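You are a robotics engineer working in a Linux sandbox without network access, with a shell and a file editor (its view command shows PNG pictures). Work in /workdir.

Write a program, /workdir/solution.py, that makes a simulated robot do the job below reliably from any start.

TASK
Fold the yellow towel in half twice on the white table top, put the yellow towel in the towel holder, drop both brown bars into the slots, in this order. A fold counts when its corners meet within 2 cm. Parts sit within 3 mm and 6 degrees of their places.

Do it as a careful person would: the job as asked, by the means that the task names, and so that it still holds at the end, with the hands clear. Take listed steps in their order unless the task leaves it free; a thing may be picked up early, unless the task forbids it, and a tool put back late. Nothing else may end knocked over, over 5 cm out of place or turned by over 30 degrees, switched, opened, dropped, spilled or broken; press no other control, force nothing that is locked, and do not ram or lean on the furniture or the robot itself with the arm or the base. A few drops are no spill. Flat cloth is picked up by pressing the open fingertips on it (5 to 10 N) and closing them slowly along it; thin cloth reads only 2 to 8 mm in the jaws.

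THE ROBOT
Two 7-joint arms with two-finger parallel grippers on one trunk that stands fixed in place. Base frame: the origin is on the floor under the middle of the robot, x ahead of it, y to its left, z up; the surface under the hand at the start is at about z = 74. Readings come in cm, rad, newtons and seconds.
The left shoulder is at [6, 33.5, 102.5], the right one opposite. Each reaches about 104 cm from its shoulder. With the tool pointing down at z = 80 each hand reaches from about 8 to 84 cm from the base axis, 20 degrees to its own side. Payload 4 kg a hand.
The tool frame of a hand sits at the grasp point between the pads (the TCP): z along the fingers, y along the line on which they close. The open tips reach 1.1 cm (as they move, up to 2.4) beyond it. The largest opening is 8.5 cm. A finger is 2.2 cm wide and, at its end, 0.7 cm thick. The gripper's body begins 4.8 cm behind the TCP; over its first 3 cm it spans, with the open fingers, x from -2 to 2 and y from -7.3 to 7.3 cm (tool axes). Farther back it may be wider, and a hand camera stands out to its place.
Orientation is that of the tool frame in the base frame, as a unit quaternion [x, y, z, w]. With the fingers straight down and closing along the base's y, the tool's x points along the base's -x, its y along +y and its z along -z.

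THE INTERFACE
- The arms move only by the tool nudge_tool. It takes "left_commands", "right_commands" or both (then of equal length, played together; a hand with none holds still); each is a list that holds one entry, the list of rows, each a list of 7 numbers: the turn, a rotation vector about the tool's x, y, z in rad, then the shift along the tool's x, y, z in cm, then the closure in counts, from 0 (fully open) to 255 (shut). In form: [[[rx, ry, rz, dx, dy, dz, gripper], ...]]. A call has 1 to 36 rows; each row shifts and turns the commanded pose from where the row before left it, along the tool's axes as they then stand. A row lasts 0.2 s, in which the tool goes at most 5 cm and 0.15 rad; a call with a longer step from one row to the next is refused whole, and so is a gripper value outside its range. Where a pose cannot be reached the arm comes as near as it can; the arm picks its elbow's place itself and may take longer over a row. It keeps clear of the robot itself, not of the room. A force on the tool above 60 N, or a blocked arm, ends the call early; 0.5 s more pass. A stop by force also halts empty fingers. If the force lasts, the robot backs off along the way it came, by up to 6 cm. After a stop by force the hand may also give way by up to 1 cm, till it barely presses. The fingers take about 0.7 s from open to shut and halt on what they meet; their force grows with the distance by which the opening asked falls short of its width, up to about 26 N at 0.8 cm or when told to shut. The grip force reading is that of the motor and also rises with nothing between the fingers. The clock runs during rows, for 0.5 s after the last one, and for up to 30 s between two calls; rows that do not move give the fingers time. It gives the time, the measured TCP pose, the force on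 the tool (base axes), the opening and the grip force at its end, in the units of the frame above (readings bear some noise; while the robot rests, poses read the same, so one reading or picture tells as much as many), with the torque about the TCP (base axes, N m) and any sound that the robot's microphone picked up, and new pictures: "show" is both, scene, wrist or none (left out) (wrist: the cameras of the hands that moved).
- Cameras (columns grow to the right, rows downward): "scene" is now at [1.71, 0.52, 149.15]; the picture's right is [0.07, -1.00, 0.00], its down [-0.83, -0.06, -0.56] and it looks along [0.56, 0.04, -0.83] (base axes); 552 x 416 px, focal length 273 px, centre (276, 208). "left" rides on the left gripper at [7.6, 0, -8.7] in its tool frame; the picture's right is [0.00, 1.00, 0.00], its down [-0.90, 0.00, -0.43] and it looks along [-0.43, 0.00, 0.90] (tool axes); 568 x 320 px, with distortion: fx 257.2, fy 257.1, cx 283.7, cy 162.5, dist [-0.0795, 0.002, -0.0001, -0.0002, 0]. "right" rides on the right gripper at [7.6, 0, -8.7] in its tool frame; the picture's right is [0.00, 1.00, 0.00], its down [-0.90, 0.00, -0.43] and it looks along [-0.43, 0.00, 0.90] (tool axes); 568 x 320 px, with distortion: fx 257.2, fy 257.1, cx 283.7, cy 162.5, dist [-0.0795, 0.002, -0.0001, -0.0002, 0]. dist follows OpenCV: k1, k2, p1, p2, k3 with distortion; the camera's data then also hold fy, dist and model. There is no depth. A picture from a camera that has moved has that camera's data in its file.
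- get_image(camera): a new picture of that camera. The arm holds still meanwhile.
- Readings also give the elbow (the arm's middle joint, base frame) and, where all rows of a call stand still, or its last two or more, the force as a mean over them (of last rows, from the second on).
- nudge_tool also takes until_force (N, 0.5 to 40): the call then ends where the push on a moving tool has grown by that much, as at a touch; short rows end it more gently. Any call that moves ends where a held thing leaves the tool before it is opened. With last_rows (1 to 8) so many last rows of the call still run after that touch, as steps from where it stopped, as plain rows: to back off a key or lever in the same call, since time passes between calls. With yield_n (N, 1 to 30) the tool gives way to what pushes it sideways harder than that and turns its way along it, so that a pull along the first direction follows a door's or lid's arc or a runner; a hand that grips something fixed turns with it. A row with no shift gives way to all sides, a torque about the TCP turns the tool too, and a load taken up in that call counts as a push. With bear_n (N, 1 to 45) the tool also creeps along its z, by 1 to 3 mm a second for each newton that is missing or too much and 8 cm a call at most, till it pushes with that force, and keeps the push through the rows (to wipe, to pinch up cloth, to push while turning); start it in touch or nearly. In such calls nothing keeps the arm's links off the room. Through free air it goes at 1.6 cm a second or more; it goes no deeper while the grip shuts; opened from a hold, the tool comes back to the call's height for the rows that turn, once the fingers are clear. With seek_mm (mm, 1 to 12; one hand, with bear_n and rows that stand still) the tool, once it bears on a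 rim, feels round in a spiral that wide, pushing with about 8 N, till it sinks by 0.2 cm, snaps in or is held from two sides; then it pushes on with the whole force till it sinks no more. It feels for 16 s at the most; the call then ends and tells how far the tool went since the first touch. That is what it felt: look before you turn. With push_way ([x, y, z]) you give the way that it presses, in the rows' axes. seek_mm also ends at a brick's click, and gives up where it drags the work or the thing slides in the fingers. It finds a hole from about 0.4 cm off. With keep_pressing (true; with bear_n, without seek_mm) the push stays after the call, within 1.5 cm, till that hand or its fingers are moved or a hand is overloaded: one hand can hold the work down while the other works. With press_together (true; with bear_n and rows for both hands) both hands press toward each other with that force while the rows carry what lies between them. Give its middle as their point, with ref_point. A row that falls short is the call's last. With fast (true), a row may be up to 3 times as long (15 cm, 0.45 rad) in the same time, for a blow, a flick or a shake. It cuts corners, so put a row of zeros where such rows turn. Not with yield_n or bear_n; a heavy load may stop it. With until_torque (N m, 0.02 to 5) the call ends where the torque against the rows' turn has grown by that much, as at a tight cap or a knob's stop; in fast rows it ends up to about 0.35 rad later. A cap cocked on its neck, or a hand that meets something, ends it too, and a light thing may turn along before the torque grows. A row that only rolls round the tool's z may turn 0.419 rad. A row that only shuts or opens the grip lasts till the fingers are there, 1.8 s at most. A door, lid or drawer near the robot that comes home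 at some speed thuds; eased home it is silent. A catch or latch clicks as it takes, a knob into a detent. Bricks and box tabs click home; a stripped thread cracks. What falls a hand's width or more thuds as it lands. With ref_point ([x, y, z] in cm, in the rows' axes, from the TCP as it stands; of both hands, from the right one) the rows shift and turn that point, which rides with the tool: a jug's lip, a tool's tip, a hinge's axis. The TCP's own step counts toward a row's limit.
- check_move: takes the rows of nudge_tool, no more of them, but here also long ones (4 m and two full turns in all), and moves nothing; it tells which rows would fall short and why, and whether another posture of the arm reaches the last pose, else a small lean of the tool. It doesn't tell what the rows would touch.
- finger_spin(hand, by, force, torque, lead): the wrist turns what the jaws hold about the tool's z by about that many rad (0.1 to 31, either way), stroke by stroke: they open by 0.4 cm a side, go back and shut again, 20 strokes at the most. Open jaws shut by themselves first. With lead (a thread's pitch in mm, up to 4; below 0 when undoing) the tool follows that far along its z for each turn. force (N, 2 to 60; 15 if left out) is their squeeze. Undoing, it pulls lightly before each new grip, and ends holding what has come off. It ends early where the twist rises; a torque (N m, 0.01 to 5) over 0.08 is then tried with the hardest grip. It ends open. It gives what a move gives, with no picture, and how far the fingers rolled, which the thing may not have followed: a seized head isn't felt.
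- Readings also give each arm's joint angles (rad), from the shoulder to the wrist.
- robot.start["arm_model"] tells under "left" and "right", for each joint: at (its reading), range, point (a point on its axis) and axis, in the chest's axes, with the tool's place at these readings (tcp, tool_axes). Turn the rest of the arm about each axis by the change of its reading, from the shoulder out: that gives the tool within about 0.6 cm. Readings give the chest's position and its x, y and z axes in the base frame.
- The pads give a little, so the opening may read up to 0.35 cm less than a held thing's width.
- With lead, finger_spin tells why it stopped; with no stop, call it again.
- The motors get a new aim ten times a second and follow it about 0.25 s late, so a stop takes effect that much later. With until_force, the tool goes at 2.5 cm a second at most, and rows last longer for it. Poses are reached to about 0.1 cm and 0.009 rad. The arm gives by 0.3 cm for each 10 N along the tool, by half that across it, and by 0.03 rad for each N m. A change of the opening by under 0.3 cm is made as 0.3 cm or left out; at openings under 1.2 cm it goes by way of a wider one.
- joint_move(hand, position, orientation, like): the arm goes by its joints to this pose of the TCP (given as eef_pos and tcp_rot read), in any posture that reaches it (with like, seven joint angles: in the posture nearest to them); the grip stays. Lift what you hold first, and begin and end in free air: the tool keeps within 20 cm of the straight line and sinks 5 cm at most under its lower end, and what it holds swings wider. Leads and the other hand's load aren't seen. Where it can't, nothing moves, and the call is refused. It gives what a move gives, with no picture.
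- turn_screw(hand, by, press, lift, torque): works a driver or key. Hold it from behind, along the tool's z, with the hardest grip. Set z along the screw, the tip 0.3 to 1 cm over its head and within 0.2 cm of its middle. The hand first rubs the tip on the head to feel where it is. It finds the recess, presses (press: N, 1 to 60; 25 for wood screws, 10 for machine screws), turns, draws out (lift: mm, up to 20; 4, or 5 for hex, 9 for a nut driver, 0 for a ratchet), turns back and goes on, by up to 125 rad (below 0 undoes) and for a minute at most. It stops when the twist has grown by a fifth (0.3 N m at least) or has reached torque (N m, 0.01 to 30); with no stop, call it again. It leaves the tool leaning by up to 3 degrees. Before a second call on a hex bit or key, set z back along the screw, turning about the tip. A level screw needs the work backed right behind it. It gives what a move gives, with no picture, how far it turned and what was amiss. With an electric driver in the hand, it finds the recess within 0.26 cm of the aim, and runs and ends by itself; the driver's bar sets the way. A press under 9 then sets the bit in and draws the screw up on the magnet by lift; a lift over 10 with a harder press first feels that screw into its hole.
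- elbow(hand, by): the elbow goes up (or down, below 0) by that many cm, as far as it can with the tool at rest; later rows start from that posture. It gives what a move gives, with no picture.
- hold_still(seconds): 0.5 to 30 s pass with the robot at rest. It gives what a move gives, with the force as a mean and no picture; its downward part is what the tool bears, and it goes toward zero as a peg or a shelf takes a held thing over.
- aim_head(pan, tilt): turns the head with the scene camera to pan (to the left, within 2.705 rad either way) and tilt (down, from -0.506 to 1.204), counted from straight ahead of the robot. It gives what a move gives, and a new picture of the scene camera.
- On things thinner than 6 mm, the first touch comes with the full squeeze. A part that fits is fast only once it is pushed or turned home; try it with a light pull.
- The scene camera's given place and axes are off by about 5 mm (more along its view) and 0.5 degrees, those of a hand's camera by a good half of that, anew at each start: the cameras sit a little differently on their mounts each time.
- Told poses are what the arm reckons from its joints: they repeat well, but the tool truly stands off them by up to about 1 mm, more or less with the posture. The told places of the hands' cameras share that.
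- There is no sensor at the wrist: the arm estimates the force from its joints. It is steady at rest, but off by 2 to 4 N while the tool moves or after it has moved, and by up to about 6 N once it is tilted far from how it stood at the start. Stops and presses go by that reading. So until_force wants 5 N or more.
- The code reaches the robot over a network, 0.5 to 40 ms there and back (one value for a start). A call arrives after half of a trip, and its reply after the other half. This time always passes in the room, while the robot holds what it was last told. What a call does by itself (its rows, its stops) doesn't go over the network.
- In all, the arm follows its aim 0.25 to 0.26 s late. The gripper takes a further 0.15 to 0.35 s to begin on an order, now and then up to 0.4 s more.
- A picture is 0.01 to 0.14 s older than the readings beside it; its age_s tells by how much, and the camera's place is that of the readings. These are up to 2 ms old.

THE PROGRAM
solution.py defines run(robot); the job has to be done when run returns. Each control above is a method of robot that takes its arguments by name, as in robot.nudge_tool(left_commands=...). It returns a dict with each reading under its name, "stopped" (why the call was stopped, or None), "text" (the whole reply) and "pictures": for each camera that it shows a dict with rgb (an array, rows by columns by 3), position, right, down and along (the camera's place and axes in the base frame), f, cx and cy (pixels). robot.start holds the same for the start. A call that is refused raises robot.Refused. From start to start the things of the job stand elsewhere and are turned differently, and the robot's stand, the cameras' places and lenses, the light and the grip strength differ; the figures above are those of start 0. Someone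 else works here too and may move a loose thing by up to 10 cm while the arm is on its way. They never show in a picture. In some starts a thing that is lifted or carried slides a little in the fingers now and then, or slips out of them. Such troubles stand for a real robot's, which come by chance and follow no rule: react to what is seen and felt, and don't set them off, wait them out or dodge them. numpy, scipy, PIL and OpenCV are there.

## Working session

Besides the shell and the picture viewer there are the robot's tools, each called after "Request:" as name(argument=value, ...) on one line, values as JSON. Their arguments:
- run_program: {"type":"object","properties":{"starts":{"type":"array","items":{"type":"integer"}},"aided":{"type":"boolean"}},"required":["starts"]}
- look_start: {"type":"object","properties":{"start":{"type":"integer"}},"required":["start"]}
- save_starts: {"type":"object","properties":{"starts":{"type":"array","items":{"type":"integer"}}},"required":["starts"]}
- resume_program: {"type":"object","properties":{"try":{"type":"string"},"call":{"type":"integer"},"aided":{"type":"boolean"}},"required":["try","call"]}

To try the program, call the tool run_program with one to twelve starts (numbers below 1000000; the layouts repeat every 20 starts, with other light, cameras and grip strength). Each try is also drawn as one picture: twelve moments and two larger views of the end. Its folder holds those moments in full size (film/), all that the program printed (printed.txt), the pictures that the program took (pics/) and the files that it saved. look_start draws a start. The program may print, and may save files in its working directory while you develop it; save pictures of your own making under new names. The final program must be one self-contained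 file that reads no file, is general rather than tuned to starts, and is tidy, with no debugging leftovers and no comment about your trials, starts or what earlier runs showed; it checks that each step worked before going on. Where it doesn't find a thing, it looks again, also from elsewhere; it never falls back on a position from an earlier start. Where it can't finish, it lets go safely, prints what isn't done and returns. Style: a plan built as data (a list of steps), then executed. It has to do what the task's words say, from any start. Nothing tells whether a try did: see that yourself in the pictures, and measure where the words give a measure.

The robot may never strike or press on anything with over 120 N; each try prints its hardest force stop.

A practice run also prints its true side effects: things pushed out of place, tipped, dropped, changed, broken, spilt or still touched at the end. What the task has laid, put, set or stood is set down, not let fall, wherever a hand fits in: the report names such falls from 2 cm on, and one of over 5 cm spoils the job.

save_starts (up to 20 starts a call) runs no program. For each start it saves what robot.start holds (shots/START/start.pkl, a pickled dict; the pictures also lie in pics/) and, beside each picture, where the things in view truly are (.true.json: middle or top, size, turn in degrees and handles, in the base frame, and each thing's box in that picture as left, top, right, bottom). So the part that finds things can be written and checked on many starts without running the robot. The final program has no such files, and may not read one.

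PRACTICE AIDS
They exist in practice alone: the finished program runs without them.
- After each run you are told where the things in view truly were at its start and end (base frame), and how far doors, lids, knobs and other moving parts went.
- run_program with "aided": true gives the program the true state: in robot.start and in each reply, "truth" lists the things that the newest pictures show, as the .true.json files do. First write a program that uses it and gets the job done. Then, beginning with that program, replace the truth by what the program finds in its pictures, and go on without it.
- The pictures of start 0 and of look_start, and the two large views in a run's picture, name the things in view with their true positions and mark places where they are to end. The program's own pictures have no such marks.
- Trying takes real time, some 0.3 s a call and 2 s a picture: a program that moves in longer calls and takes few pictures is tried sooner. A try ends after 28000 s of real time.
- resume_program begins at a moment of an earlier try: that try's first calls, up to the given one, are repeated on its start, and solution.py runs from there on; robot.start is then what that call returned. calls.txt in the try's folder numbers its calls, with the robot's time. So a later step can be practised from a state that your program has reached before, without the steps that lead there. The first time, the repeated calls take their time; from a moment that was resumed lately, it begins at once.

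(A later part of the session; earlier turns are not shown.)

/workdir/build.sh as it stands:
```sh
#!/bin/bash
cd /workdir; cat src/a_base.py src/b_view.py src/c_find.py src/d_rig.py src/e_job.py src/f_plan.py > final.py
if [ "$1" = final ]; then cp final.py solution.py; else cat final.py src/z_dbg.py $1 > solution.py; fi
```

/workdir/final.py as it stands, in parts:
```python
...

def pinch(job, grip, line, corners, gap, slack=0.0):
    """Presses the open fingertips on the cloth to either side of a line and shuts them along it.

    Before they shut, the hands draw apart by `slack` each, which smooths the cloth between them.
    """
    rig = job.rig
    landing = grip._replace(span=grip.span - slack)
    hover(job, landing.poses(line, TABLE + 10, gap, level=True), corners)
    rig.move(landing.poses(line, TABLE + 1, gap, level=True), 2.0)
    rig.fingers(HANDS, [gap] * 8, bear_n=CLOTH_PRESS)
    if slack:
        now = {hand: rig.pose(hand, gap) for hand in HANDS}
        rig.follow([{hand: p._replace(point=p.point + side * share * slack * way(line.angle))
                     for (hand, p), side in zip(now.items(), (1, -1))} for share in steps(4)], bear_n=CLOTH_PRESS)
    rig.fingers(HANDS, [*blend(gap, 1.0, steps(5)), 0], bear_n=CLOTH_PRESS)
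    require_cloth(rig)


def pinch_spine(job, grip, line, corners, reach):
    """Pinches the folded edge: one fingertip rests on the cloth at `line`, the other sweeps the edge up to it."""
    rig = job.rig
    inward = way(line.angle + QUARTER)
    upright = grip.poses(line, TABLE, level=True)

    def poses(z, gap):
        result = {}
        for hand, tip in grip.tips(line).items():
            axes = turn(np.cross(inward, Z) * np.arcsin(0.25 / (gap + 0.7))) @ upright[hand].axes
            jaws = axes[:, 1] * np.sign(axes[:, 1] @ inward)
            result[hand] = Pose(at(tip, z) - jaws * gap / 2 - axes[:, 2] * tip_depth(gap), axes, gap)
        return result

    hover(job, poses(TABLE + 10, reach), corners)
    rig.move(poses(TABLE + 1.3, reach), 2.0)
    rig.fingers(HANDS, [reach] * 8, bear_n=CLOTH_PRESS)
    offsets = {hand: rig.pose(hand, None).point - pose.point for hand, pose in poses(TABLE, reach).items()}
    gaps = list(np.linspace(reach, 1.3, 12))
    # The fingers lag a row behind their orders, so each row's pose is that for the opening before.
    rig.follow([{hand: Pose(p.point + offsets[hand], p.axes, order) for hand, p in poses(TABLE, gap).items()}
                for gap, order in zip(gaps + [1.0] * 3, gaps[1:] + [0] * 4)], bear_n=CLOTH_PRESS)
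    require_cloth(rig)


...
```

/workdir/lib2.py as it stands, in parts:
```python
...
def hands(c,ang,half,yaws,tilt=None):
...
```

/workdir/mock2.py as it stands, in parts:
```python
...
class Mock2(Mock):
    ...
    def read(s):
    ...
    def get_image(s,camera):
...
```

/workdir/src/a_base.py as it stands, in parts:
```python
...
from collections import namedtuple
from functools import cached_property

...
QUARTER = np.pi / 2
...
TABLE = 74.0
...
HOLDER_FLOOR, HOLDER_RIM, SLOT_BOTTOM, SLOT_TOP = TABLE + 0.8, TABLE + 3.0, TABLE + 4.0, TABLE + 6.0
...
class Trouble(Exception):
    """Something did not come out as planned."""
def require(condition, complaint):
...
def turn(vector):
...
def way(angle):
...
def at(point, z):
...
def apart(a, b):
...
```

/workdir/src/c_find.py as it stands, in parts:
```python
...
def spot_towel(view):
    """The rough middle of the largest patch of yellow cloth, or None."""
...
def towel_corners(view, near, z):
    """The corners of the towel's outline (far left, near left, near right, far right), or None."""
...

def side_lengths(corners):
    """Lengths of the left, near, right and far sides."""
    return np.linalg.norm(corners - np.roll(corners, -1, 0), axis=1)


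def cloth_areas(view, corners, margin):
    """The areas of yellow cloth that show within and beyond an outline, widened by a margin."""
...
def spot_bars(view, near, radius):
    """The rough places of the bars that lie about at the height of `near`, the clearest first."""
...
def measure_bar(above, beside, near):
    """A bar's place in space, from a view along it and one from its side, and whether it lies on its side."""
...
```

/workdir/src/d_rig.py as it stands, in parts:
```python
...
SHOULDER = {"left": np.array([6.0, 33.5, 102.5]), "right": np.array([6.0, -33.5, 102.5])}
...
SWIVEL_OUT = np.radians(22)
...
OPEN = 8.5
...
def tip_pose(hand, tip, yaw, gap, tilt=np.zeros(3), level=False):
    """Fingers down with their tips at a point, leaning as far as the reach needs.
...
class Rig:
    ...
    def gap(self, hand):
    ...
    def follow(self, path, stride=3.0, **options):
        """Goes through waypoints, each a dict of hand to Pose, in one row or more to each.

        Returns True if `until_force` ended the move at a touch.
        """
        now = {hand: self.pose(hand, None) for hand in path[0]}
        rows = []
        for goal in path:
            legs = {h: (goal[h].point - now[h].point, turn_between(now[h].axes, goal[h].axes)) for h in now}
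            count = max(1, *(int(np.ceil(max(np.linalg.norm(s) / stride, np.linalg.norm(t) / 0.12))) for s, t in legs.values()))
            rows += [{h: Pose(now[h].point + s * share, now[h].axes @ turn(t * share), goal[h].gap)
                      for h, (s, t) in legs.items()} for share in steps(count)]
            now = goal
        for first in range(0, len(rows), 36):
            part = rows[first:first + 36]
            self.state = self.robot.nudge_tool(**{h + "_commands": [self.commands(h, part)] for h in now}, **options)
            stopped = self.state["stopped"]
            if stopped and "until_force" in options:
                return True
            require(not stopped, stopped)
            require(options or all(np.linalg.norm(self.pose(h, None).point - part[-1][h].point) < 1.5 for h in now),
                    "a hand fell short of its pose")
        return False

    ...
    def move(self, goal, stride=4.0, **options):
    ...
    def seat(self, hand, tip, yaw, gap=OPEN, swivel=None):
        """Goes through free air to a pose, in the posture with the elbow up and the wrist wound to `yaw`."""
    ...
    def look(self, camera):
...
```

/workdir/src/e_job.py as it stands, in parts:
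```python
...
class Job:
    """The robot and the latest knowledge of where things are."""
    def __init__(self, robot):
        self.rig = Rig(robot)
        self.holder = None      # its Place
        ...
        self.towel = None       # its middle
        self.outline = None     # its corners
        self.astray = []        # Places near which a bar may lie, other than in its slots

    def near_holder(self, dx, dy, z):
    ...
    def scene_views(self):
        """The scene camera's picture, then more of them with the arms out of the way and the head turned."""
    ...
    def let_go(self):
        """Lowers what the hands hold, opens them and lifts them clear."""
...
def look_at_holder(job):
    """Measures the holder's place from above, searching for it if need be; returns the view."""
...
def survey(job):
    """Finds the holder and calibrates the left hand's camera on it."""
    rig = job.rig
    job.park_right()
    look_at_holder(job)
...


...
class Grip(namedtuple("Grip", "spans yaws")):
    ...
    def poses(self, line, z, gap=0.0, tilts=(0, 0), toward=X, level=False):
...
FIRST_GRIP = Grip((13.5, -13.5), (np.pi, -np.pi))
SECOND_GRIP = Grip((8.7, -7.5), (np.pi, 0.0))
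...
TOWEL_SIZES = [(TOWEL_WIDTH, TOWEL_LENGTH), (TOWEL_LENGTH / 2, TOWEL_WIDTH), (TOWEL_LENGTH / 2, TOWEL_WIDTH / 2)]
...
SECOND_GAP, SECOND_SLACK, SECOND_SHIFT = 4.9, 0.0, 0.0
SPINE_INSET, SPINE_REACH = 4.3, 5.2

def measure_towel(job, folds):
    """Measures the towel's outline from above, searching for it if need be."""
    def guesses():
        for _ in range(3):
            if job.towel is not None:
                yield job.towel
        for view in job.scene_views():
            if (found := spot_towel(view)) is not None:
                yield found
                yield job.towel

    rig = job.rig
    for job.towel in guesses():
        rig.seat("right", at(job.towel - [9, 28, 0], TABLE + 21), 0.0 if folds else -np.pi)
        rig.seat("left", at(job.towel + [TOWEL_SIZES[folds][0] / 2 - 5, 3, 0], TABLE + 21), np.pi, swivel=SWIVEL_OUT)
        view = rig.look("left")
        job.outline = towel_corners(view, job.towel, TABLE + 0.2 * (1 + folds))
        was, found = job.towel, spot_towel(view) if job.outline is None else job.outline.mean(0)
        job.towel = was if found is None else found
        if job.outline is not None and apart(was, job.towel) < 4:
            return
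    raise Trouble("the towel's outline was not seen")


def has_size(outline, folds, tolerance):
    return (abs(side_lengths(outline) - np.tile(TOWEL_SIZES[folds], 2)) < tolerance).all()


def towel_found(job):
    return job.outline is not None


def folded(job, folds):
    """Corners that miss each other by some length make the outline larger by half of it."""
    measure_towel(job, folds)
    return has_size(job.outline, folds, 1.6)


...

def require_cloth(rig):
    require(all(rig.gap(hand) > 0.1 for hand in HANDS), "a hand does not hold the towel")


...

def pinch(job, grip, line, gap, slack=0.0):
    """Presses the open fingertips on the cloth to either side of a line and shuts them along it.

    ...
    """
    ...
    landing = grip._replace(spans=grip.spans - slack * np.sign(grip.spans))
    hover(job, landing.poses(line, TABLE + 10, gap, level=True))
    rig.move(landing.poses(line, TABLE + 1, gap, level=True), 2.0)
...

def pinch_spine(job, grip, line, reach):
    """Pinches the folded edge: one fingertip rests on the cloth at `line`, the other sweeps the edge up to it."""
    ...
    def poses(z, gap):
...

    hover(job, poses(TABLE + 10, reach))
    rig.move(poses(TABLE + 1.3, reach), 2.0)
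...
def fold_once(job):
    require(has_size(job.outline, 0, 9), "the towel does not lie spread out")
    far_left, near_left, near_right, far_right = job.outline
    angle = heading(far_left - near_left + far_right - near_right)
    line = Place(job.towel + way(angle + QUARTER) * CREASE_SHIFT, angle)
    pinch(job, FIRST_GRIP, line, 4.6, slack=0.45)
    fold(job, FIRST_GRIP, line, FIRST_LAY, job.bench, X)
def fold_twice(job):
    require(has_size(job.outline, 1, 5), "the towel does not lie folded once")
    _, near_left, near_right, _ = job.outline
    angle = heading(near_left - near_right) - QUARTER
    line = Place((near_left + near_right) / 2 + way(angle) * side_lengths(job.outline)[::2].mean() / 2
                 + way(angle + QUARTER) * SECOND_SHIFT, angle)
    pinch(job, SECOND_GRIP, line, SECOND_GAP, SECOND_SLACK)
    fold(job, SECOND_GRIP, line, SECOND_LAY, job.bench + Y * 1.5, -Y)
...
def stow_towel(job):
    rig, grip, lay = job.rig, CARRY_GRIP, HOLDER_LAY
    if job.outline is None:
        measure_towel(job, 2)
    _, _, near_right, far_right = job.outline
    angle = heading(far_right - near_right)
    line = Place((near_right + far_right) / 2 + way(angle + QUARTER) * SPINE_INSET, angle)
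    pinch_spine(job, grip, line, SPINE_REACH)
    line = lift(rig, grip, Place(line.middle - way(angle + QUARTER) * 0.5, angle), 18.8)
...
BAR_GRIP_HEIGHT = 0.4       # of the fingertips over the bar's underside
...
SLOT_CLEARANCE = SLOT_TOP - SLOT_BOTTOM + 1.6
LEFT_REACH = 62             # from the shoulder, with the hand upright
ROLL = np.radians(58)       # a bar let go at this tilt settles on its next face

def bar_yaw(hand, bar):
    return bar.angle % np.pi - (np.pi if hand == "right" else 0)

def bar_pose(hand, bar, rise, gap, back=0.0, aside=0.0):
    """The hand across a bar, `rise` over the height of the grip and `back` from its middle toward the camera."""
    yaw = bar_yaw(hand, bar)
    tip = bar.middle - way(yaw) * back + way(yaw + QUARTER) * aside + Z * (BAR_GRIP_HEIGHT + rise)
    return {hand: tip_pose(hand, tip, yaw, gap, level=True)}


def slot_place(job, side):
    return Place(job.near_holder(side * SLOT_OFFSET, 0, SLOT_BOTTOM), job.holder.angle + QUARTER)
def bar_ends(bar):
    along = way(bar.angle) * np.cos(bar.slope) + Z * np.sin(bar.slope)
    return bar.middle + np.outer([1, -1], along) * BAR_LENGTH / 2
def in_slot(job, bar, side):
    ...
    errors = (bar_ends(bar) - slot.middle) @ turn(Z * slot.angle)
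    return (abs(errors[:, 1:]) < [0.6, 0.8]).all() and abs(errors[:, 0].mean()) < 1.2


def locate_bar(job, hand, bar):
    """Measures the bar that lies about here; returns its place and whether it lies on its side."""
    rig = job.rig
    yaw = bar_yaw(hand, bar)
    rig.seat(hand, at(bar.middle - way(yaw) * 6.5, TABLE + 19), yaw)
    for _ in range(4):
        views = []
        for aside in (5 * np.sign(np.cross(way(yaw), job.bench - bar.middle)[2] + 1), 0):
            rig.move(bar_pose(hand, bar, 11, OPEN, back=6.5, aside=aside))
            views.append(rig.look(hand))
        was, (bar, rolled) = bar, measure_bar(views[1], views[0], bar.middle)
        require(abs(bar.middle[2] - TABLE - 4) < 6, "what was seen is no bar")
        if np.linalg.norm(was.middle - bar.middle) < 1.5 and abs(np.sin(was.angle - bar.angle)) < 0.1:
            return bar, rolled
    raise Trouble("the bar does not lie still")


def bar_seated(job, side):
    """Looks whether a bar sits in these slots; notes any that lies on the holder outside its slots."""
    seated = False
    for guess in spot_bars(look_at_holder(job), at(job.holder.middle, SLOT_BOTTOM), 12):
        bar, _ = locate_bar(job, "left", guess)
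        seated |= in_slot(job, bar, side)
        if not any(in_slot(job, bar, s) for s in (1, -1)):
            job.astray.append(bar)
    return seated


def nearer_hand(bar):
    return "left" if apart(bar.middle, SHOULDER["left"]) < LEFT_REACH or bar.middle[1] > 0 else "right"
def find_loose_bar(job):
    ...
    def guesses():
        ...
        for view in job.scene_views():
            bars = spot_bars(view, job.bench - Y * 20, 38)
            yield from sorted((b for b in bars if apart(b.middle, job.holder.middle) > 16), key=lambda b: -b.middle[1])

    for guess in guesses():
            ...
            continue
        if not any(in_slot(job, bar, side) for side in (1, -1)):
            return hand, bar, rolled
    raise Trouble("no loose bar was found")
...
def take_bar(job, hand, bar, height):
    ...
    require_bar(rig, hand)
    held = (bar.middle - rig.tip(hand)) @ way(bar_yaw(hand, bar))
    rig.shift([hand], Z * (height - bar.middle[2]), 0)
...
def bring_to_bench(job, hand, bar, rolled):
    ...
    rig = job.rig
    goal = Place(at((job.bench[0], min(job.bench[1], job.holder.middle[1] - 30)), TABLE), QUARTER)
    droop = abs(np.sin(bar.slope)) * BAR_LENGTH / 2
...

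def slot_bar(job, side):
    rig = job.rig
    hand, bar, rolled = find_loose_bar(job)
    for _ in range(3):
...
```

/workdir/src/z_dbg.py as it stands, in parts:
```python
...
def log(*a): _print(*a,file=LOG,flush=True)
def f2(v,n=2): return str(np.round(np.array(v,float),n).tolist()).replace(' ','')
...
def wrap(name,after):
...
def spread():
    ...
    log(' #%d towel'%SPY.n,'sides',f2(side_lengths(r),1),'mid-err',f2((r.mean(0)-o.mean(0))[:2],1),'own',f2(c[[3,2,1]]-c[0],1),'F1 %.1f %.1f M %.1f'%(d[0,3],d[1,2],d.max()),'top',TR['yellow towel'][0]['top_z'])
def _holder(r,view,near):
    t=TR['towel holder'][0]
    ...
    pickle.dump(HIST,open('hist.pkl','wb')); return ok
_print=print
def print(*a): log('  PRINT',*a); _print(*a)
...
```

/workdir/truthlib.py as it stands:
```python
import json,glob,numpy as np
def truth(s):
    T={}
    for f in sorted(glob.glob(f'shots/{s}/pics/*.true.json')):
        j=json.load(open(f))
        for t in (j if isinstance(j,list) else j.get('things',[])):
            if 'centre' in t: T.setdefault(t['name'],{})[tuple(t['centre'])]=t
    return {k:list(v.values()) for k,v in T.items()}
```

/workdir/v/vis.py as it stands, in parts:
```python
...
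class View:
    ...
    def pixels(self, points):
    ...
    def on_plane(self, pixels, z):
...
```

```bash
cd /workdir && python3 - <<'E'
s=open('src/e_job.py').read()
def rep(a,b,n=1):
    global s
    assert s.count(a)>=1,a
    s=s.replace(a,b)
rep('''        self.outline = None     # its corners
        self.astray = []        # Places near which a bar may lie, other than in its slots
''','''        self.filled = set()     # the sides, 1 (far) or -1 (near), whose slots hold a bar
        self.astray = []        # Places of bars that lie on the holder outside the slots
''')
a=s.index('def measure_towel'); b=s.index('def require_cloth')
s=s[:a]+'''def measure_towel(job, folds):
    """The corners of the towel's outline, seen from above; searches for it if need be."""
    def guesses():
        for _ in range(0 if job.towel is None else 3):
            yield job.towel
        for view in job.scene_views():
            if (found := spot_towel(view)) is not None:
                yield found
                yield job.towel

    rig = job.rig
    for guess in guesses():
        rig.seat("right", at(guess - [9, 28, 0], TABLE + 21), 0.0 if folds else -np.pi)
        rig.seat("left", at(guess + [TOWEL_SIZES[folds][0] / 2 - 5, 3, 0], TABLE + 21), np.pi, swivel=SWIVEL_OUT)
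        view = rig.look("left")
        corners = towel_corners(view, guess, TABLE + 0.2 * (1 + folds))
        found = spot_towel(view) if corners is None else corners.mean(0)
        job.towel = guess if found is None else found
        if corners is not None and apart(guess, job.towel) < 4:
            return corners
    raise Trouble("the towel's outline was not seen")


def has_size(corners, folds, tolerance):
    return (abs(side_lengths(corners) - np.tile(TOWEL_SIZES[folds], 2)) < tolerance).all()


def folded(job, folds):
    return has_size(measure_towel(job, folds), folds, 1.6)


def hover(job, poses, corners):
    job.rig.move(poses)
    require(cloth_areas(job.rig.look("left"), corners, 2.0)[1] < 12, "the towel has been moved")


'''+s[b:]
rep('def pinch(job, grip, line, gap','def pinch(job, grip, line, corners, gap')
rep('hover(job, landing.poses(line, TABLE + 10, gap, level=True))','hover(job, landing.poses(line, TABLE + 10, gap, level=True), corners)')
rep('def pinch_spine(job, grip, line, reach)','def pinch_spine(job, grip, line, corners, reach)')
rep('hover(job, poses(TABLE + 10, reach))','hover(job, poses(TABLE + 10, reach), corners)')
rep('''    require(has_size(job.outline, 0, 9), "the towel does not lie spread out")
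    far_left, near_left, near_right, far_right = job.outline
''','''    far_left, near_left, near_right, far_right = corners = measure_towel(job, 0)
    require(has_size(corners, 0, 9), "the towel does not lie spread out")
''')
rep('pinch(job, FIRST_GRIP, line, 4.6','pinch(job, FIRST_GRIP, line, corners, 4.6')
rep('''    require(has_size(job.outline, 1, 5), "the towel does not lie folded once")
    _, near_left, near_right, _ = job.outline
''','''    _, near_left, near_right, _ = corners = measure_towel(job, 1)
    require(has_size(corners, 1, 5), "the towel does not lie folded once")
''')
rep('side_lengths(job.outline)','side_lengths(corners)')
rep('pinch(job, SECOND_GRIP, line, SECOND_GAP','pinch(job, SECOND_GRIP, line, corners, SECOND_GAP')
rep('''    if job.outline is None:
        measure_towel(job, 2)
    _, _, near_right, far_right = job.outline
''','''    _, _, near_right, far_right = corners = measure_towel(job, 2)
    require(has_size(corners, 2, 5) and apart(job.towel, job.holder.middle) > 19, "the towel does not lie folded on the table")
''')
rep('pinch_spine(job, grip, line, SPINE_REACH)','pinch_spine(job, grip, line, corners, SPINE_REACH)')
a=s.index('def bar_yaw'); b=s.index('def slot_place')
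s=s[:a]+'''def bar_pose(hand, bar, rise, gap, back=0.0, aside=0.0):
    """The hand across a bar, `rise` over the height of the grip and `back` from its middle toward the camera."""
    tip = bar.middle + turn(Z * bar.angle) @ [-back, aside, BAR_GRIP_HEIGHT + rise]
    return {hand: tip_pose(hand, tip, bar.angle, gap, level=True)}


'''+s[b:]
a=s.index('def locate_bar'); b=s.index('def nearer_hand')
s=s[:a]+'''def locate_bar(job, hand, bar):
    """Measures the bar that lies about here; returns its place and whether it lies on its side."""
    rig, side = job.rig, np.sign(SHOULDER[hand][1])
    lowest = np.radians(15 if hand == "left" else -165)
    bar = bar._replace(angle=lowest + (bar.angle - lowest) % np.pi)
    rig.seat(hand, at(bar.middle - way(bar.angle) * 6.5, TABLE + 19), bar.angle)
    for _ in range(4):
        views = []
        for aside in (np.copysign(5, (SHOULDER[hand] - bar.middle) @ way(bar.angle + QUARTER)), 0):
            rig.move(bar_pose(hand, bar, 11, OPEN, back=6.5, aside=aside))
            views.append(rig.look(hand))
        was, (bar, rolled) = bar, measure_bar(views[1], views[0], bar.middle)
        require(abs(bar.middle[2] - TABLE - 4) < 6, "what was seen is no bar")
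        if np.linalg.norm(was.middle - bar.middle) < 1.5 and way(was.angle) @ way(bar.angle) > 0.995:
            return bar, rolled
    raise Trouble("the bar does not lie still")


def bars_seated(job, count):
    """Looks which slots hold a bar, and notes any bar that lies on the holder outside them."""
    guesses = spot_bars(look_at_holder(job), at(job.holder.middle, SLOT_BOTTOM), 12)
    bars = [locate_bar(job, "left", guess)[0] for guess in guesses]
    job.filled = {side for side in SIDES for bar in bars if in_slot(job, bar, side)}
    job.astray = [bar for bar in bars if not any(in_slot(job, bar, side) for side in SIDES)]
    return len(job.filled) >= count


'''+s[b:]
rep('rig, side = job.rig, np.sign(SHOULDER[hand][1])','rig = job.rig')
rep('for side in (1, -1)):\n            return hand','for side in SIDES):\n            return hand')
rep('LEFT_REACH = 62 ','SIDES = (1, -1)\nLEFT_REACH = 62 ')
rep('job.holder.middle) > 16)','job.holder.middle) > 13)')
rep('way(bar_yaw(hand, bar))','way(bar.angle)')
rep('''- 30)), TABLE), QUARTER)''','''- 30)), TABLE), np.copysign(QUARTER, SHOULDER[hand][1]))''')
rep('''def slot_bar(job, side):
    rig = job.rig
''','''def slot_bar(job):
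    rig, side = job.rig, max(set(SIDES) - job.filled)
''')
open('src/e_job.py','w').write(s)
s=open('src/d_rig.py').read()
rep('''            if stopped and "until_force" in options:''','''            if stopped and options.keys() & {"until_force", "seek_mm"}:''')
rep("Returns True if `until_force` ended the move at a touch.","Returns True if a move by feel ended early.")
open('src/d_rig.py','w').write(s)
E
cat > src/f_plan.py <<'E'


# ---------------------------------------------------------------- the plan

# A step's action is repeated till its check passes, `tries` times at the most.
Step = namedtuple("Step", "name action check tries")

PLAN = [
    Step("find the holder", survey, surveyed, 4),
    Step("fold the towel in half", fold_once, partial(folded, folds=1), 3),
    Step("fold the towel in half again", fold_twice, partial(folded, folds=2), 3),
    Step("put the towel in the holder", stow_towel, stowed, 3),
    Step("set one bar into its slots", slot_bar, partial(bars_seated, count=1), 10),
    Step("set the other bar into its slots", slot_bar, partial(bars_seated, count=2), 10),
    Step("take the hands away", clear_hands, hands_clear, 2),
]


def guarded(job, name, action):
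    """Runs an action; if it gets into trouble, says so and frees the hands."""
    troubles = (Trouble, job.rig.robot.Refused)
    try:
        return action(job)
    except troubles as trouble:
        print(f"{name}: {trouble}")
    with suppress(*troubles):
        job.let_go()
    return None


def attempt(job, step):
    for _ in range(step.tries):
        guarded(job, step.name, step.action)
        if guarded(job, step.name, step.check):
            return True
    return False


def run(robot):
    job = Job(robot)
    for index, step in enumerate(PLAN):
        if not attempt(job, step):
            guarded(job, "take the hands away", clear_hands)
            print("Not done:", "; ".join(later.name for later in PLAN[index:-1]))
            return
    print("Done.")
E
sed -i 's/^from functools import cached_property/from contextlib import suppress\nfrom functools import cached_property, partial/' src/a_base.py
python3 - <<'E'
s=open('/workdir/src/z_dbg.py').read()
a=s.index('def _holder'); b=s.index('_print=print')
s=s[:a]+'''def _holder(r,job,*a):
    t=TR['towel holder'][0]; r=job.holder
    log(' #%d holder'%SPY.n,f2((r.middle-t['centre'])[:2]),'%.2f'%np.degrees(r.angle),t['yaw'],f2(t['centre'][:2],1))
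def _bar(r,job,hand,g):
    b,rolled=r; t=min(TR['holder bar'],key=lambda t:apart(t['centre'],b.middle))
    log(' #%d bar'%SPY.n,hand,f2(np.array(t['centre'])-at(job.holder.middle,0),1),'err',f2(b.middle+Z-t['centre']),'%.1f'%((np.degrees(b.angle)-t['yaw']+90)%180-90),'slope %.0f'%np.degrees(b.slope),'tilt',t['tilt'],'ROLLED'*int(rolled))
def _cloth(r,rig): log('   #%d gaps'%SPY.n,rig.gap('left'),rig.gap('right'))
def _stowed(r,job):
    c,d=spread(); log(' #%d stowed'%SPY.n,r,'M %.1f'%d.max(),'mid',f2((np.array(TR['yellow towel'][0]['centre'])-TR['towel holder'][0]['centre'])[:2],1),'top',TR['yellow towel'][0]['top_z'])
def _hang(r,rig,*a):
    rig.robot.get_image(camera='right'); c,d=spread(); log('   #%d hang'%SPY.n,f2(c[[3,2,1]]-c[0],1),'gaps',rig.gap('left'),rig.gap('right'))
wrap('lift',_hang)
wrap('measure_towel',_towel); wrap('look_at_holder',_holder); wrap('line_up',_holder); wrap('locate_bar',_bar); wrap('finish_pinch',_cloth); wrap('stowed',_stowed)
PLAN=[s._replace(check=stowed) if s.name.startswith('put') else s for s in PLAN]
_run=run; _attempt=attempt
def attempt(job,step):
    TAG[0]=step.name; log('#%d t=%.0f'%(SPY.n,job.rig.state['t']),step.name); ok=_attempt(job,step)
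    if step.action is survey and ok: m=job.rig.mounts['left']; log('  mount',f2(np.degrees(m[:3])),f2(m[3:])); _holder(0,job)
    pickle.dump(HIST,open('hist.pkl','wb')); return ok
'''+s[b:]
open('/workdir/src/z_dbg.py','w').write(s)
E
./build.sh; cat mock2.py
```

```text
"""kinematic mock with a flat-colour renderer"""
import pickle,sys,copy,numpy as np,cv2
from scipy.spatial.transform import Rotation as Rot
from mock import Mock
from truthlib import truth
from camlib import project
Z=np.array([0,0,1.])
def D(a): return np.array([np.cos(a),np.sin(a),0])
def box(c,a,sx,sy,z0,z1):
    u,v=D(a)*sx/2,D(a+np.pi/2)*sy/2; c=np.array([c[0],c[1],0]); q=[c+u+v,c-u+v,c-u-v,c+u-v]
    return [[p+Z*z1 for p in q]]+[[q[i]+Z*z0,q[i-1]+Z*z0,q[i-1]+Z*z1,q[i]+Z*z1] for i in range(4)]
class Mock2(Mock):
    def __init__(s,n):
        T=truth(n); s.H=[np.array(T['towel holder'][0]['centre']),0.]; s.tw=np.array(T['yellow towel'][0]['own_corners']); s.folds=0
        s.bars=[[np.array(b['centre']),np.radians(b['yaw'])] for b in T['holder bar']]; s.held={}; s.cloth=False; s.hooks=[]; s.calls=0
        super().__init__(n); s.cams=pickle.load(open(f'/workdir/shots/{n}/start.pkl','rb'))['pictures']; s.low=99
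    def tip(s,h): p,R,_=s.A[h].fk(s.q[h]); return p+2.4*R[:,2],R
    def read(s):
        s.calls+=1
        for f in s.hooks: f(s)
        r=super().read(); r['pictures']={}
        for h in s.A:
            t,R=s.tip(h)
            if h in s.held:
                k,o,da=s.held[h]; s.bars[k]=[t+R@o,np.arctan2(R[1,0],R[0,0])+da]
                if s.g[h]>2: del s.held[h]
            elif s.g[h]<1:
                for k,(c,a) in enumerate(s.bars):
                    l=R.T@(c-t)
                    if abs(l[0])<11 and abs(l[1])<1.2 and abs(l[2])<1.3: l[1]=0; s.held[h]=(k,l,0)
            if h in s.held: r[h+'_finger_gap']=1.7
        tl,tr=s.tip('left')[0],s.tip('right')[0]
        if max(s.g.values())<1 and not s.held and tl[2]<77: s.cloth=True
        if s.cloth and min(s.g.values())>1.5:
            s.cloth=False; s.folds+=1; u=(tl-tr)*[1,1,0]; u/=np.linalg.norm(u); d=np.cross(u,Z); m=(tl+tr)/2
            hang,L,W=[(19.1,21,29.5),(13.1,15,21),(11.25,15,21)][min(s.folds,3)-1]; c=m-d*(hang-L/2); c[2]=74.2+0.8*(s.folds>2)
            s.tw=np.array([c+a*u*W/2+b*d*L/2 for a,b in((1,1),(1,-1),(-1,-1),(-1,1))])
        for h in s.A:
            if h not in s.held and not s.cloth and s.g[h]<1: r[h+'_finger_gap']=0.0
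        r['truth']=[dict(name='yellow towel',centre=s.tw.mean(0).tolist(),corners=s.tw.tolist(),own_corners=s.tw.tolist(),top_z=0),dict(name='towel holder',centre=s.H[0].tolist(),yaw=np.degrees(s.H[1]))]+[dict(name='holder bar',centre=c.tolist(),yaw=round(np.degrees(a),1),tilt=0) for c,a in s.bars]
        return r
    def get_image(s,camera):
        r=s.read(); c={k:(np.array(v,float) if k in('position','right','down','along') else v) for k,v in s.cams[camera].items()}
        if camera!='scene':
            p,R,_=s.A[camera].fk(s.q[camera]); c.update(position=p+R@[7.6,0,-8.7],right=R@[0,1,0],down=R@[-.9028,0,-.43],along=R@[-.43,0,.9028])
        im=np.full(c['rgb'].shape,170,np.uint8); H,a=s.H; F=[(f,(150,127,94)) for f in box(H,a,30.6,23.6,74,74.8)]
        if not s.cloth: F.append((list(s.tw),(188,154,55)))
        G=[]
        for k in(1,-1):
            G+=box(H+D(a)*14.9*k,a,.8,23.6,74,77)+box(H+D(a+np.pi/2)*11.4*k,a,30.6,.8,74,77)
            for x in(-6.9,-4.7,4.7,6.9): G+=box(H+D(a+np.pi/2)*11.4*k+D(a)*x,a,1.2,.8,77,80)
        F+=[(f,(150,127,94)) for f in G]
        for m,b in s.bars: F+=[(f,(90,68,58)) for f in box(m,b,21.6,1.8,m[2]-1,m[2]+1)+box(m,b,24.2,.8,m[2]-1,m[2]+1)]
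        for f,col in F:
            P=np.vstack([np.linspace(f[i-1],f[i],12) for i in range(4)]); d=P-c['position']; z=d@c['along']
            P=P[(z>1)&(np.linalg.norm(d,axis=1)<2.1*z)]
            if len(P)>2: cv2.fillPoly(im,[np.int32(np.round(project(c,P)*16))],col,cv2.LINE_8,4)
        c['rgb']=np.uint8(np.clip(cv2.GaussianBlur(im,(0,0),0.7)+np.random.normal(0,2,im.shape),0,255)); r['pictures']={camera:c}; return r
if __name__=='__main__':
    import solution as S
    for n in map(int,sys.argv[1:]):
        M=Mock2(n); out=[]; att=S.attempt
        def A(job,step):
            ok=att(job,step); w=M.worst
            if w['clear']<12 or w['ey']>M.H[0][1]+8 or w['lim']<0.15 or w['tilt']>40: out.append('%s[c%.0f ey%.0f %s:%.1f t%.0f]'%(step.action.__name__,w['clear'],w['ey']-M.H[0][1],w.get('joint'),w['lim'],w['tilt']))
            M.reset(); return ok
        S.attempt=A; S.run(M); S.attempt=att
        print(n,M.H[0][:2],'t',round(M.t),'calls',M.calls,[np.round(c-M.H[0],2).tolist() for c,a in M.bars],*out,flush=True)
```

```bash
cd /workdir && sed -i 's/for x in(-6.9,-4.7,4.7,6.9)/for x in(-7.1,-4.9,4.9,7.1)/; s/(90,68,58)/(80,61,53)/' mock2.py && time python3 mock2.py 0 2>&1 | tail; cat log.txt | cut -c1-200
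```

```text
Done.
0 [59.  35.5] t 273 calls 217 [[6.03, -0.02, 2.39], [-5.99, -0.05, 2.39]] fold_once[c11 ey-4 r6:0.3 t18] fold_twice[c8 ey-2 l4:0.4 t10] stow_towel[c9 ey3 r4:0.4 t47]
#0 t=0 find the holder
 #6 holder [0.02,-0.0] 0.01 0.0 [59.0,35.5]
  mount [0.12,0.0,-0.04] [-0.01,0.05,0.11]
 #18 holder [0.0,-0.02] 0.04 0.0 [59.0,35.5]
#18 t=16 fold the towel in half
 #24 towel sides [29.1,41.4,29.5,41.7] mid-err [0.1,0.0] own [[0.1,-41.7,0.0],[-29.2,-41.4,0.0],[-29.2,0.0,0.0]] F1 41.7 41.4 M 51.0 top 0
   #34 gaps 0.4 0.4
   #36 hang [[0.1,-41.7,0.0],[-29.2,-41.4,0.0],[-29.2,0.0,0.0]] gaps 0.4 0.4
 #46 towel sides [21.0,29.4,21.0,29.4] mid-err [0.1,0.1] own [[-0.0,-29.5,0.0],[-21.0,-29.5,0.0],[-21.0,0.0,0.0]] F1 29.5 29.5 M 36.2 top 0
#46 t=60 fold the towel in half again
 #50 towel sides [20.8,29.4,21.0,29.4] mid-err [0.1,0.0] own [[-0.0,-29.5,0.0],[-21.0,-29.5,0.0],[-21.0,0.0,0.0]] F1 29.5 29.5 M 36.2 top 0
   #59 gaps 0.4 0.4
   #61 hang [[-0.0,-29.5,0.0],[-21.0,-29.5,0.0],[-21.0,0.0,0.0]] gaps 0.4 0.4
 #71 towel sides [21.1,15.0,20.8,15.0] mid-err [0.1,0.1] own [[-21.0,0.0,0.0],[-21.0,15.0,0.0],[0.0,15.0,0.0]] F1 21.0 21.0 M 25.8 top 0
#71 t=99 put the towel in the holder
 #75 towel sides [21.0,15.0,20.8,15.0] mid-err [0.1,0.0] own [[-21.0,0.0,0.0],[-21.0,15.0,0.0],[0.0,15.0,0.0]] F1 21.0 21.0 M 25.8 top 0
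   #84 gaps 0.4 0.4
   #86 hang [[-21.0,0.0,0.0],[-21.0,15.0,0.0],[0.0,15.0,0.0]] gaps 0.4 0.4
 #101 holder [0.01,0.0] 0.06 0.0 [59.0,35.5]
 #101 stowed True M 25.8 mid [0.2,0.3] top 0
#101 t=148 set one bar into its slots
 #110 bar right [-0.5,-63.4,75.0] err [-0.05,-0.0,0.26] 0.0 slope 1 tilt 0 
 #129 bar left [-1.5,-30.6,75.2] err [0.01,-0.02,0.13] -0.0 slope -0 tilt 0 
 #138 holder [0.03,-0.04] -0.07 0.0 [59.0,35.5]
 #147 holder [0.01,-0.02] -0.02 0.0 [59.0,35.5]
 #154 bar left [6.0,-0.0,79.4] err [0.0,0.02,0.2] 0.0 slope 1 tilt 0 
#154 t=204 set the other bar into its slots
 #163 bar right [1.3,-73.2,75.0] err [0.01,0.01,0.26] -0.0 slope 1 tilt 0 
 #182 bar left [-1.5,-30.5,75.2] err [0.01,0.04,0.16] -0.0 slope 0 tilt 0 
 #191 holder [0.01,0.0] 0.08 0.0 [59.0,35.5]
 #200 holder [0.01,-0.01] 0.06 0.0 [59.0,35.5]
 #207 bar left [6.0,-0.0,79.4] err [0.01,0.05,0.17] 0.1 slope 1 tilt 0 
 #214 bar left [-6.0,-0.0,79.4] err [0.03,0.08,0.05] 0.1 slope 1 tilt 0 
#214 t=267 take the hands away
  PRINT Done.
real	0m8.445s
user	0m8.298s
sys	0m0.287s
```

```bash
cd /workdir && python3 mock2.py 1 2 3 4 5 6 7 8 9 10 11 12 13 14 15 16 17 18 19 2>&1 | grep -v Done | cut -c1-220
```

```text
1 [39.  30.5] t 282 calls 231 [[6.04, -0.06, 2.39], [-6.0, 0.01, 2.39]] fold_twice[c11 ey3 r4:0.5 t10] slot_bar[c23 ey0 l4:0.1 t2]
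2 [39.  35.5] t 389 calls 351 [[6.03, -0.11, 2.39], [-6.01, -0.01, 2.18]] fold_twice[c10 ey1 r6:0.5 t10] stow_towel[c12 ey3 l4:0.5 t38] slot_bar[c57 ey0 l4:0.1 t3]
3 [54.  40.5] t 283 calls 231 [[6.03, -0.01, 2.39], [-6.0, 0.01, 2.39]] fold_twice[c8 ey-3 r6:0.4 t10] stow_towel[c10 ey3 r4:0.4 t50]
4 [44.  30.5] t 283 calls 231 [[6.05, -0.03, 2.39], [-5.98, 0.01, 2.39]] fold_twice[c10 ey2 l6:0.5 t10] stow_towel[c11 ey5 l6:0.5 t38]
5 [49.  40.5] t 333 calls 276 [[-5.99, -0.02, 2.23], [6.04, -0.02, 2.39]] fold_twice[c9 ey-2 r6:0.4 t10] stow_towel[c11 ey3 r4:0.5 t46]
6 [49.  35.5] t 282 calls 231 [[6.03, -0.05, 2.39], [-6.0, -0.01, 2.39]] fold_twice[c9 ey-0 r6:0.5 t10] stow_towel[c11 ey3 r4:0.5 t39]
7 [54.  25.5] t 283 calls 231 [[6.04, -0.04, 2.39], [-6.0, -0.07, 2.39]] fold_twice[c10 ey3 l4:0.4 t10] stow_towel[c11 ey8 l4:0.4 t38]
8 [44.  30.5] t 284 calls 231 [[6.04, -0.08, 2.39], [-6.0, 0.03, 2.39]] fold_twice[c10 ey2 l6:0.5 t10] stow_towel[c11 ey5 l6:0.5 t38]
9 [44.  30.5] t 283 calls 231 [[6.03, -0.0, 2.39], [-6.0, 0.02, 2.39]] fold_twice[c10 ey2 l6:0.5 t10] stow_towel[c11 ey5 l6:0.5 t38]
10 [49.  25.5] t 282 calls 231 [[6.03, -0.04, 2.39], [-6.0, -0.04, 2.39]] fold_twice[c10 ey4 l4:0.4 t10] stow_towel[c11 ey8 l6:0.4 t38] slot_bar[c24 ey0 r7:0.0 t3]
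11 [54.  35.5] t 283 calls 231 [[6.03, -0.04, 2.39], [-6.0, -0.01, 2.39]] fold_twice[c8 ey-1 r6:0.4 t10] stow_towel[c10 ey3 r4:0.5 t43]
12 [54.  40.5] t 273 calls 217 [[6.05, -0.06, 2.39], [-5.99, -0.03, 2.39]] fold_twice[c8 ey-3 r6:0.4 t10] stow_towel[c10 ey3 r4:0.4 t50]
13 [49.  30.5] t 283 calls 231 [[6.03, -0.01, 2.39], [-5.99, 0.02, 2.39]] fold_twice[c10 ey2 l6:0.5 t10] stow_towel[c11 ey5 l6:0.5 t38]
14 [49.  35.5] t 283 calls 231 [[6.05, -0.07, 2.39], [-5.99, -0.02, 2.39]] fold_twice[c9 ey-0 r6:0.5 t10] stow_towel[c11 ey3 r4:0.5 t39]
15 [49.  40.5] t 334 calls 276 [[-5.99, -0.03, 2.15], [6.05, -0.0, 2.39]] fold_twice[c9 ey-2 r6:0.4 t10] stow_towel[c11 ey3 r4:0.5 t46]
16 [44.  35.5] t 283 calls 231 [[6.04, -0.04, 2.39], [-5.99, 0.04, 2.39]] survey[c47 ey8 l7:0.4 t13] fold_twice[c9 ey-0 r6:0.5 t10] stow_towel[c11 ey3 l6:0.6 t38]
17 [44.  35.5] t 283 calls 231 [[6.02, -0.03, 2.39], [-5.99, -0.02, 2.39]] fold_twice[c9 ey-0 r6:0.5 t10] stow_towel[c11 ey3 l6:0.6 t38]
18 [39.  40.5] t 283 calls 231 [[6.04, -0.03, 2.39], [-5.99, 0.01, 2.39]] fold_twice[c9 ey-1 r6:0.4 t10] stow_towel[c12 ey3 l4:0.5 t39] slot_bar[c22 ey0 l4:0.1 t4]
19 [54.  30.5] t 283 calls 231 [[6.04, -0.02, 2.39], [-5.99, -0.04, 2.39]] fold_twice[c9 ey1 l6:0.4 t10] stow_towel[c11 ey5 l6:0.5 t38] slot_bar[c23 ey0 r7:0.1 t5]
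```

```bash
cd /workdir && for n in 2 5 10; do python3 mock2.py $n >/dev/null; echo == $n; sed -n '/set one/,$p' log.txt | cut -c1-150 | head -24; done
```

```text
== 2
#101 t=147 set one bar into its slots
 #110 bar right [15.0,-62.4,75.0] err [-0.02,-0.0,0.26] -0.1 slope 1 tilt 0 
 #129 bar left [7.0,-30.5,75.2] err [0.01,0.07,0.17] 0.0 slope 0 tilt 0 
 #138 holder [0.03,-0.02] -0.04 0.0 [39.0,35.5]
 #147 holder [0.01,-0.01] 0.03 0.0 [39.0,35.5]
 #154 bar left [6.0,-0.1,79.4] err [0.0,0.05,0.13] 0.0 slope 1 tilt 0 
#154 t=204 set the other bar into its slots
 #170 bar left [6.0,-0.1,79.4] err [0.0,-0.02,0.14] 0.0 slope 0 tilt 0 
 #177 bar right [-1.5,-74.0,75.0] err [0.01,0.0,0.26] -0.1 slope 0 tilt 0 
 #196 bar left [7.0,-30.5,75.2] err [-0.0,-0.01,0.18] -0.0 slope -0 tilt 0 
 #205 holder [0.0,0.03] 0.10 0.0 [39.0,35.5]
 #214 holder [0.0,-0.01] -0.02 0.0 [39.0,35.5]
 #221 bar left [6.0,-0.1,79.4] err [0.0,0.05,0.14] 0.1 slope 1 tilt 0 
 #228 bar left [-6.0,0.0,79.4] err [0.02,0.12,0.08] 0.0 slope 0 tilt 0 
#228 t=278 take the hands away
  PRINT Done.
== 5
#101 t=147 set one bar into its slots
 #110 bar right [-6.7,-60.8,75.0] err [-0.02,0.02,0.18] -0.0 slope 1 tilt 0 
 #129 bar left [1.0,-30.5,75.2] err [0.01,0.04,0.16] 0.1 slope 0 tilt 0 
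 #138 holder [0.04,-0.01] -0.09 0.0 [49.0,40.5]
 #147 holder [0.02,-0.01] 0.06 0.0 [49.0,40.5]
 #154 bar left [6.0,-0.1,79.4] err [0.01,0.04,0.14] 0.1 slope 1 tilt 0 
#154 t=204 set the other bar into its slots
 #170 bar left [6.0,-0.1,79.4] err [0.01,-0.0,0.16] 0.1 slope 1 tilt 0 
 #177 bar right [5.1,-67.9,75.0] err [-0.03,-0.0,0.26] 0.0 slope 1 tilt 0 
 #196 bar left [1.0,-30.5,75.2] err [0.0,-0.01,0.19] 0.0 slope 0 tilt 0 
 #205 holder [0.01,0.02] 0.15 0.0 [49.0,40.5]
 #214 holder [0.0,-0.02] 0.05 0.0 [49.0,40.5]
 #221 bar left [6.0,-0.0,79.4] err [0.01,0.02,0.16] 0.1 slope 1 tilt 0 
 #228 bar left [-6.0,0.0,79.4] err [0.02,0.06,0.11] 0.1 slope 0 tilt 0 
 #236 bar left [6.0,-0.0,79.4] err [0.01,0.02,0.16] 0.1 slope 1 tilt 0 
 #252 bar left [6.0,-0.0,79.4] err [0.01,0.01,0.17] 0.1 slope 1 tilt 0 
 #270 bar left [1.0,-30.5,75.0] err [0.01,0.06,0.15] 0.1 slope 1 tilt 0 
 #279 holder [0.05,0.01] -0.06 0.0 [49.0,40.5]
 #288 holder [0.02,-0.01] 0.08 0.0 [49.0,40.5]
 #295 bar left [-6.0,0.0,79.4] err [0.03,0.02,0.07] 0.2 slope 1 tilt 0 
 #302 bar left [6.0,-0.0,79.2] err [0.0,0.05,0.18] 0.2 slope 1 tilt 0 
#302 t=351 take the hands away
  PRINT Done.
== 10
#101 t=147 set one bar into its slots
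 #110 bar right [-2.6,-63.3,75.0] err [0.06,-0.01,0.2] -0.0 slope 1 tilt 0 
 #129 bar left [1.0,-30.5,75.2] err [0.0,0.04,0.17] 0.0 slope 0 tilt 0 
 #138 holder [0.04,-0.02] 0.00 0.0 [49.0,25.5]
 #147 holder [0.0,-0.0] 0.10 0.0 [49.0,25.5]
 #154 bar left [6.0,-0.1,79.4] err [-0.0,0.02,0.18] 0.1 slope 1 tilt 0 
#154 t=204 set the other bar into its slots
 #170 bar left [6.0,-0.1,79.4] err [-0.01,0.0,0.22] 0.1 slope 1 tilt 0 
 #188 bar left [1.0,-30.5,75.0] err [-0.0,0.04,0.16] 0.0 slope 1 tilt 0 
 #197 holder [0.0,0.0] 0.12 0.0 [49.0,25.5]
 #206 holder [-0.0,-0.0] 0.11 0.0 [49.0,25.5]
 #213 bar left [-6.0,-0.0,79.2] err [-0.02,0.01,0.3] 0.0 slope 0 tilt 0 
 #222 bar right [-2.9,-71.0,75.0] err [-0.05,0.0,0.27] 0.0 slope 1 tilt 0 
 #241 bar left [1.0,-30.6,75.2] err [-0.0,-0.02,0.15] 0.0 slope 0 tilt 0 
 #250 holder [0.03,-0.02] -0.04 0.0 [49.0,25.5]
 #259 holder [-0.0,-0.0] 0.06 0.0 [49.0,25.5]
 #266 bar left [6.0,0.0,79.4] err [0.0,0.02,0.17] 0.1 slope 1 tilt 0 
 #273 bar left [-6.0,-0.0,79.2] err [-0.03,-0.03,0.26] 0.1 slope 1 tilt 0 
#273 t=328 take the hands away
  PRINT Done.
```

```bash
cd /workdir && python3 - <<'E'
s=open('src/e_job.py').read()
def rep(a,b):
    global s
    assert s.count(a)==1,a
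    s=s.replace(a,b)
rep('''            bars = spot_bars(view, job.bench - Y * 20, 38)
            yield from sorted((b for b in bars if apart(b.middle, job.holder.middle) > 13), key=lambda b: -b.middle[1])
''','''            seated = [view.on_plane(view.pixels(slot_place(job, side).middle), TABLE) for side in job.filled]
            for bar in sorted(spot_bars(view, job.bench - Y * 15, 42), key=lambda bar: -bar.middle[1]):
                if all(apart(bar.middle, other) > 5 for other in seated):
                    yield bar
''')
rep('[0.6, 0.8]','[0.6, 1.1]')
rep('else -165)','else -172)')
open('src/e_job.py','w').write(s)
E
./build.sh; python3 mock2.py 2 5 10 15 19 2>&1 | grep -v Done | cut -c1-220
```

```text
2 [39.  35.5] t 273 calls 217 [[6.03, -0.04, 2.39], [-6.01, -0.03, 2.39]] fold_twice[c10 ey1 r6:0.5 t10] stow_towel[c12 ey3 l4:0.5 t38] slot_bar[c24 ey0 l4:0.1 t3]
5 [49.  40.5] t 272 calls 217 [[6.03, -0.02, 2.39], [-6.0, -0.01, 2.39]] fold_twice[c9 ey-2 r6:0.4 t10] stow_towel[c11 ey3 r4:0.5 t46]
10 [49.  25.5] t 272 calls 217 [[6.03, -0.09, 2.39], [-6.01, 0.01, 2.39]] fold_twice[c10 ey4 l4:0.4 t10] stow_towel[c11 ey8 l6:0.4 t38] slot_bar[c23 ey-0 r7:-0.0 t3]
15 [49.  40.5] t 273 calls 217 [[6.04, -0.03, 2.39], [-6.0, -0.06, 2.39]] fold_twice[c9 ey-2 r6:0.4 t10] stow_towel[c11 ey3 r4:0.5 t46]
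19 [54.  30.5] t 273 calls 217 [[6.03, -0.09, 2.39], [-6.0, -0.07, 2.39]] fold_twice[c9 ey1 l6:0.4 t10] stow_towel[c11 ey5 l6:0.5 t38] slot_bar[c24 ey0 r7:0.1 t5]
```

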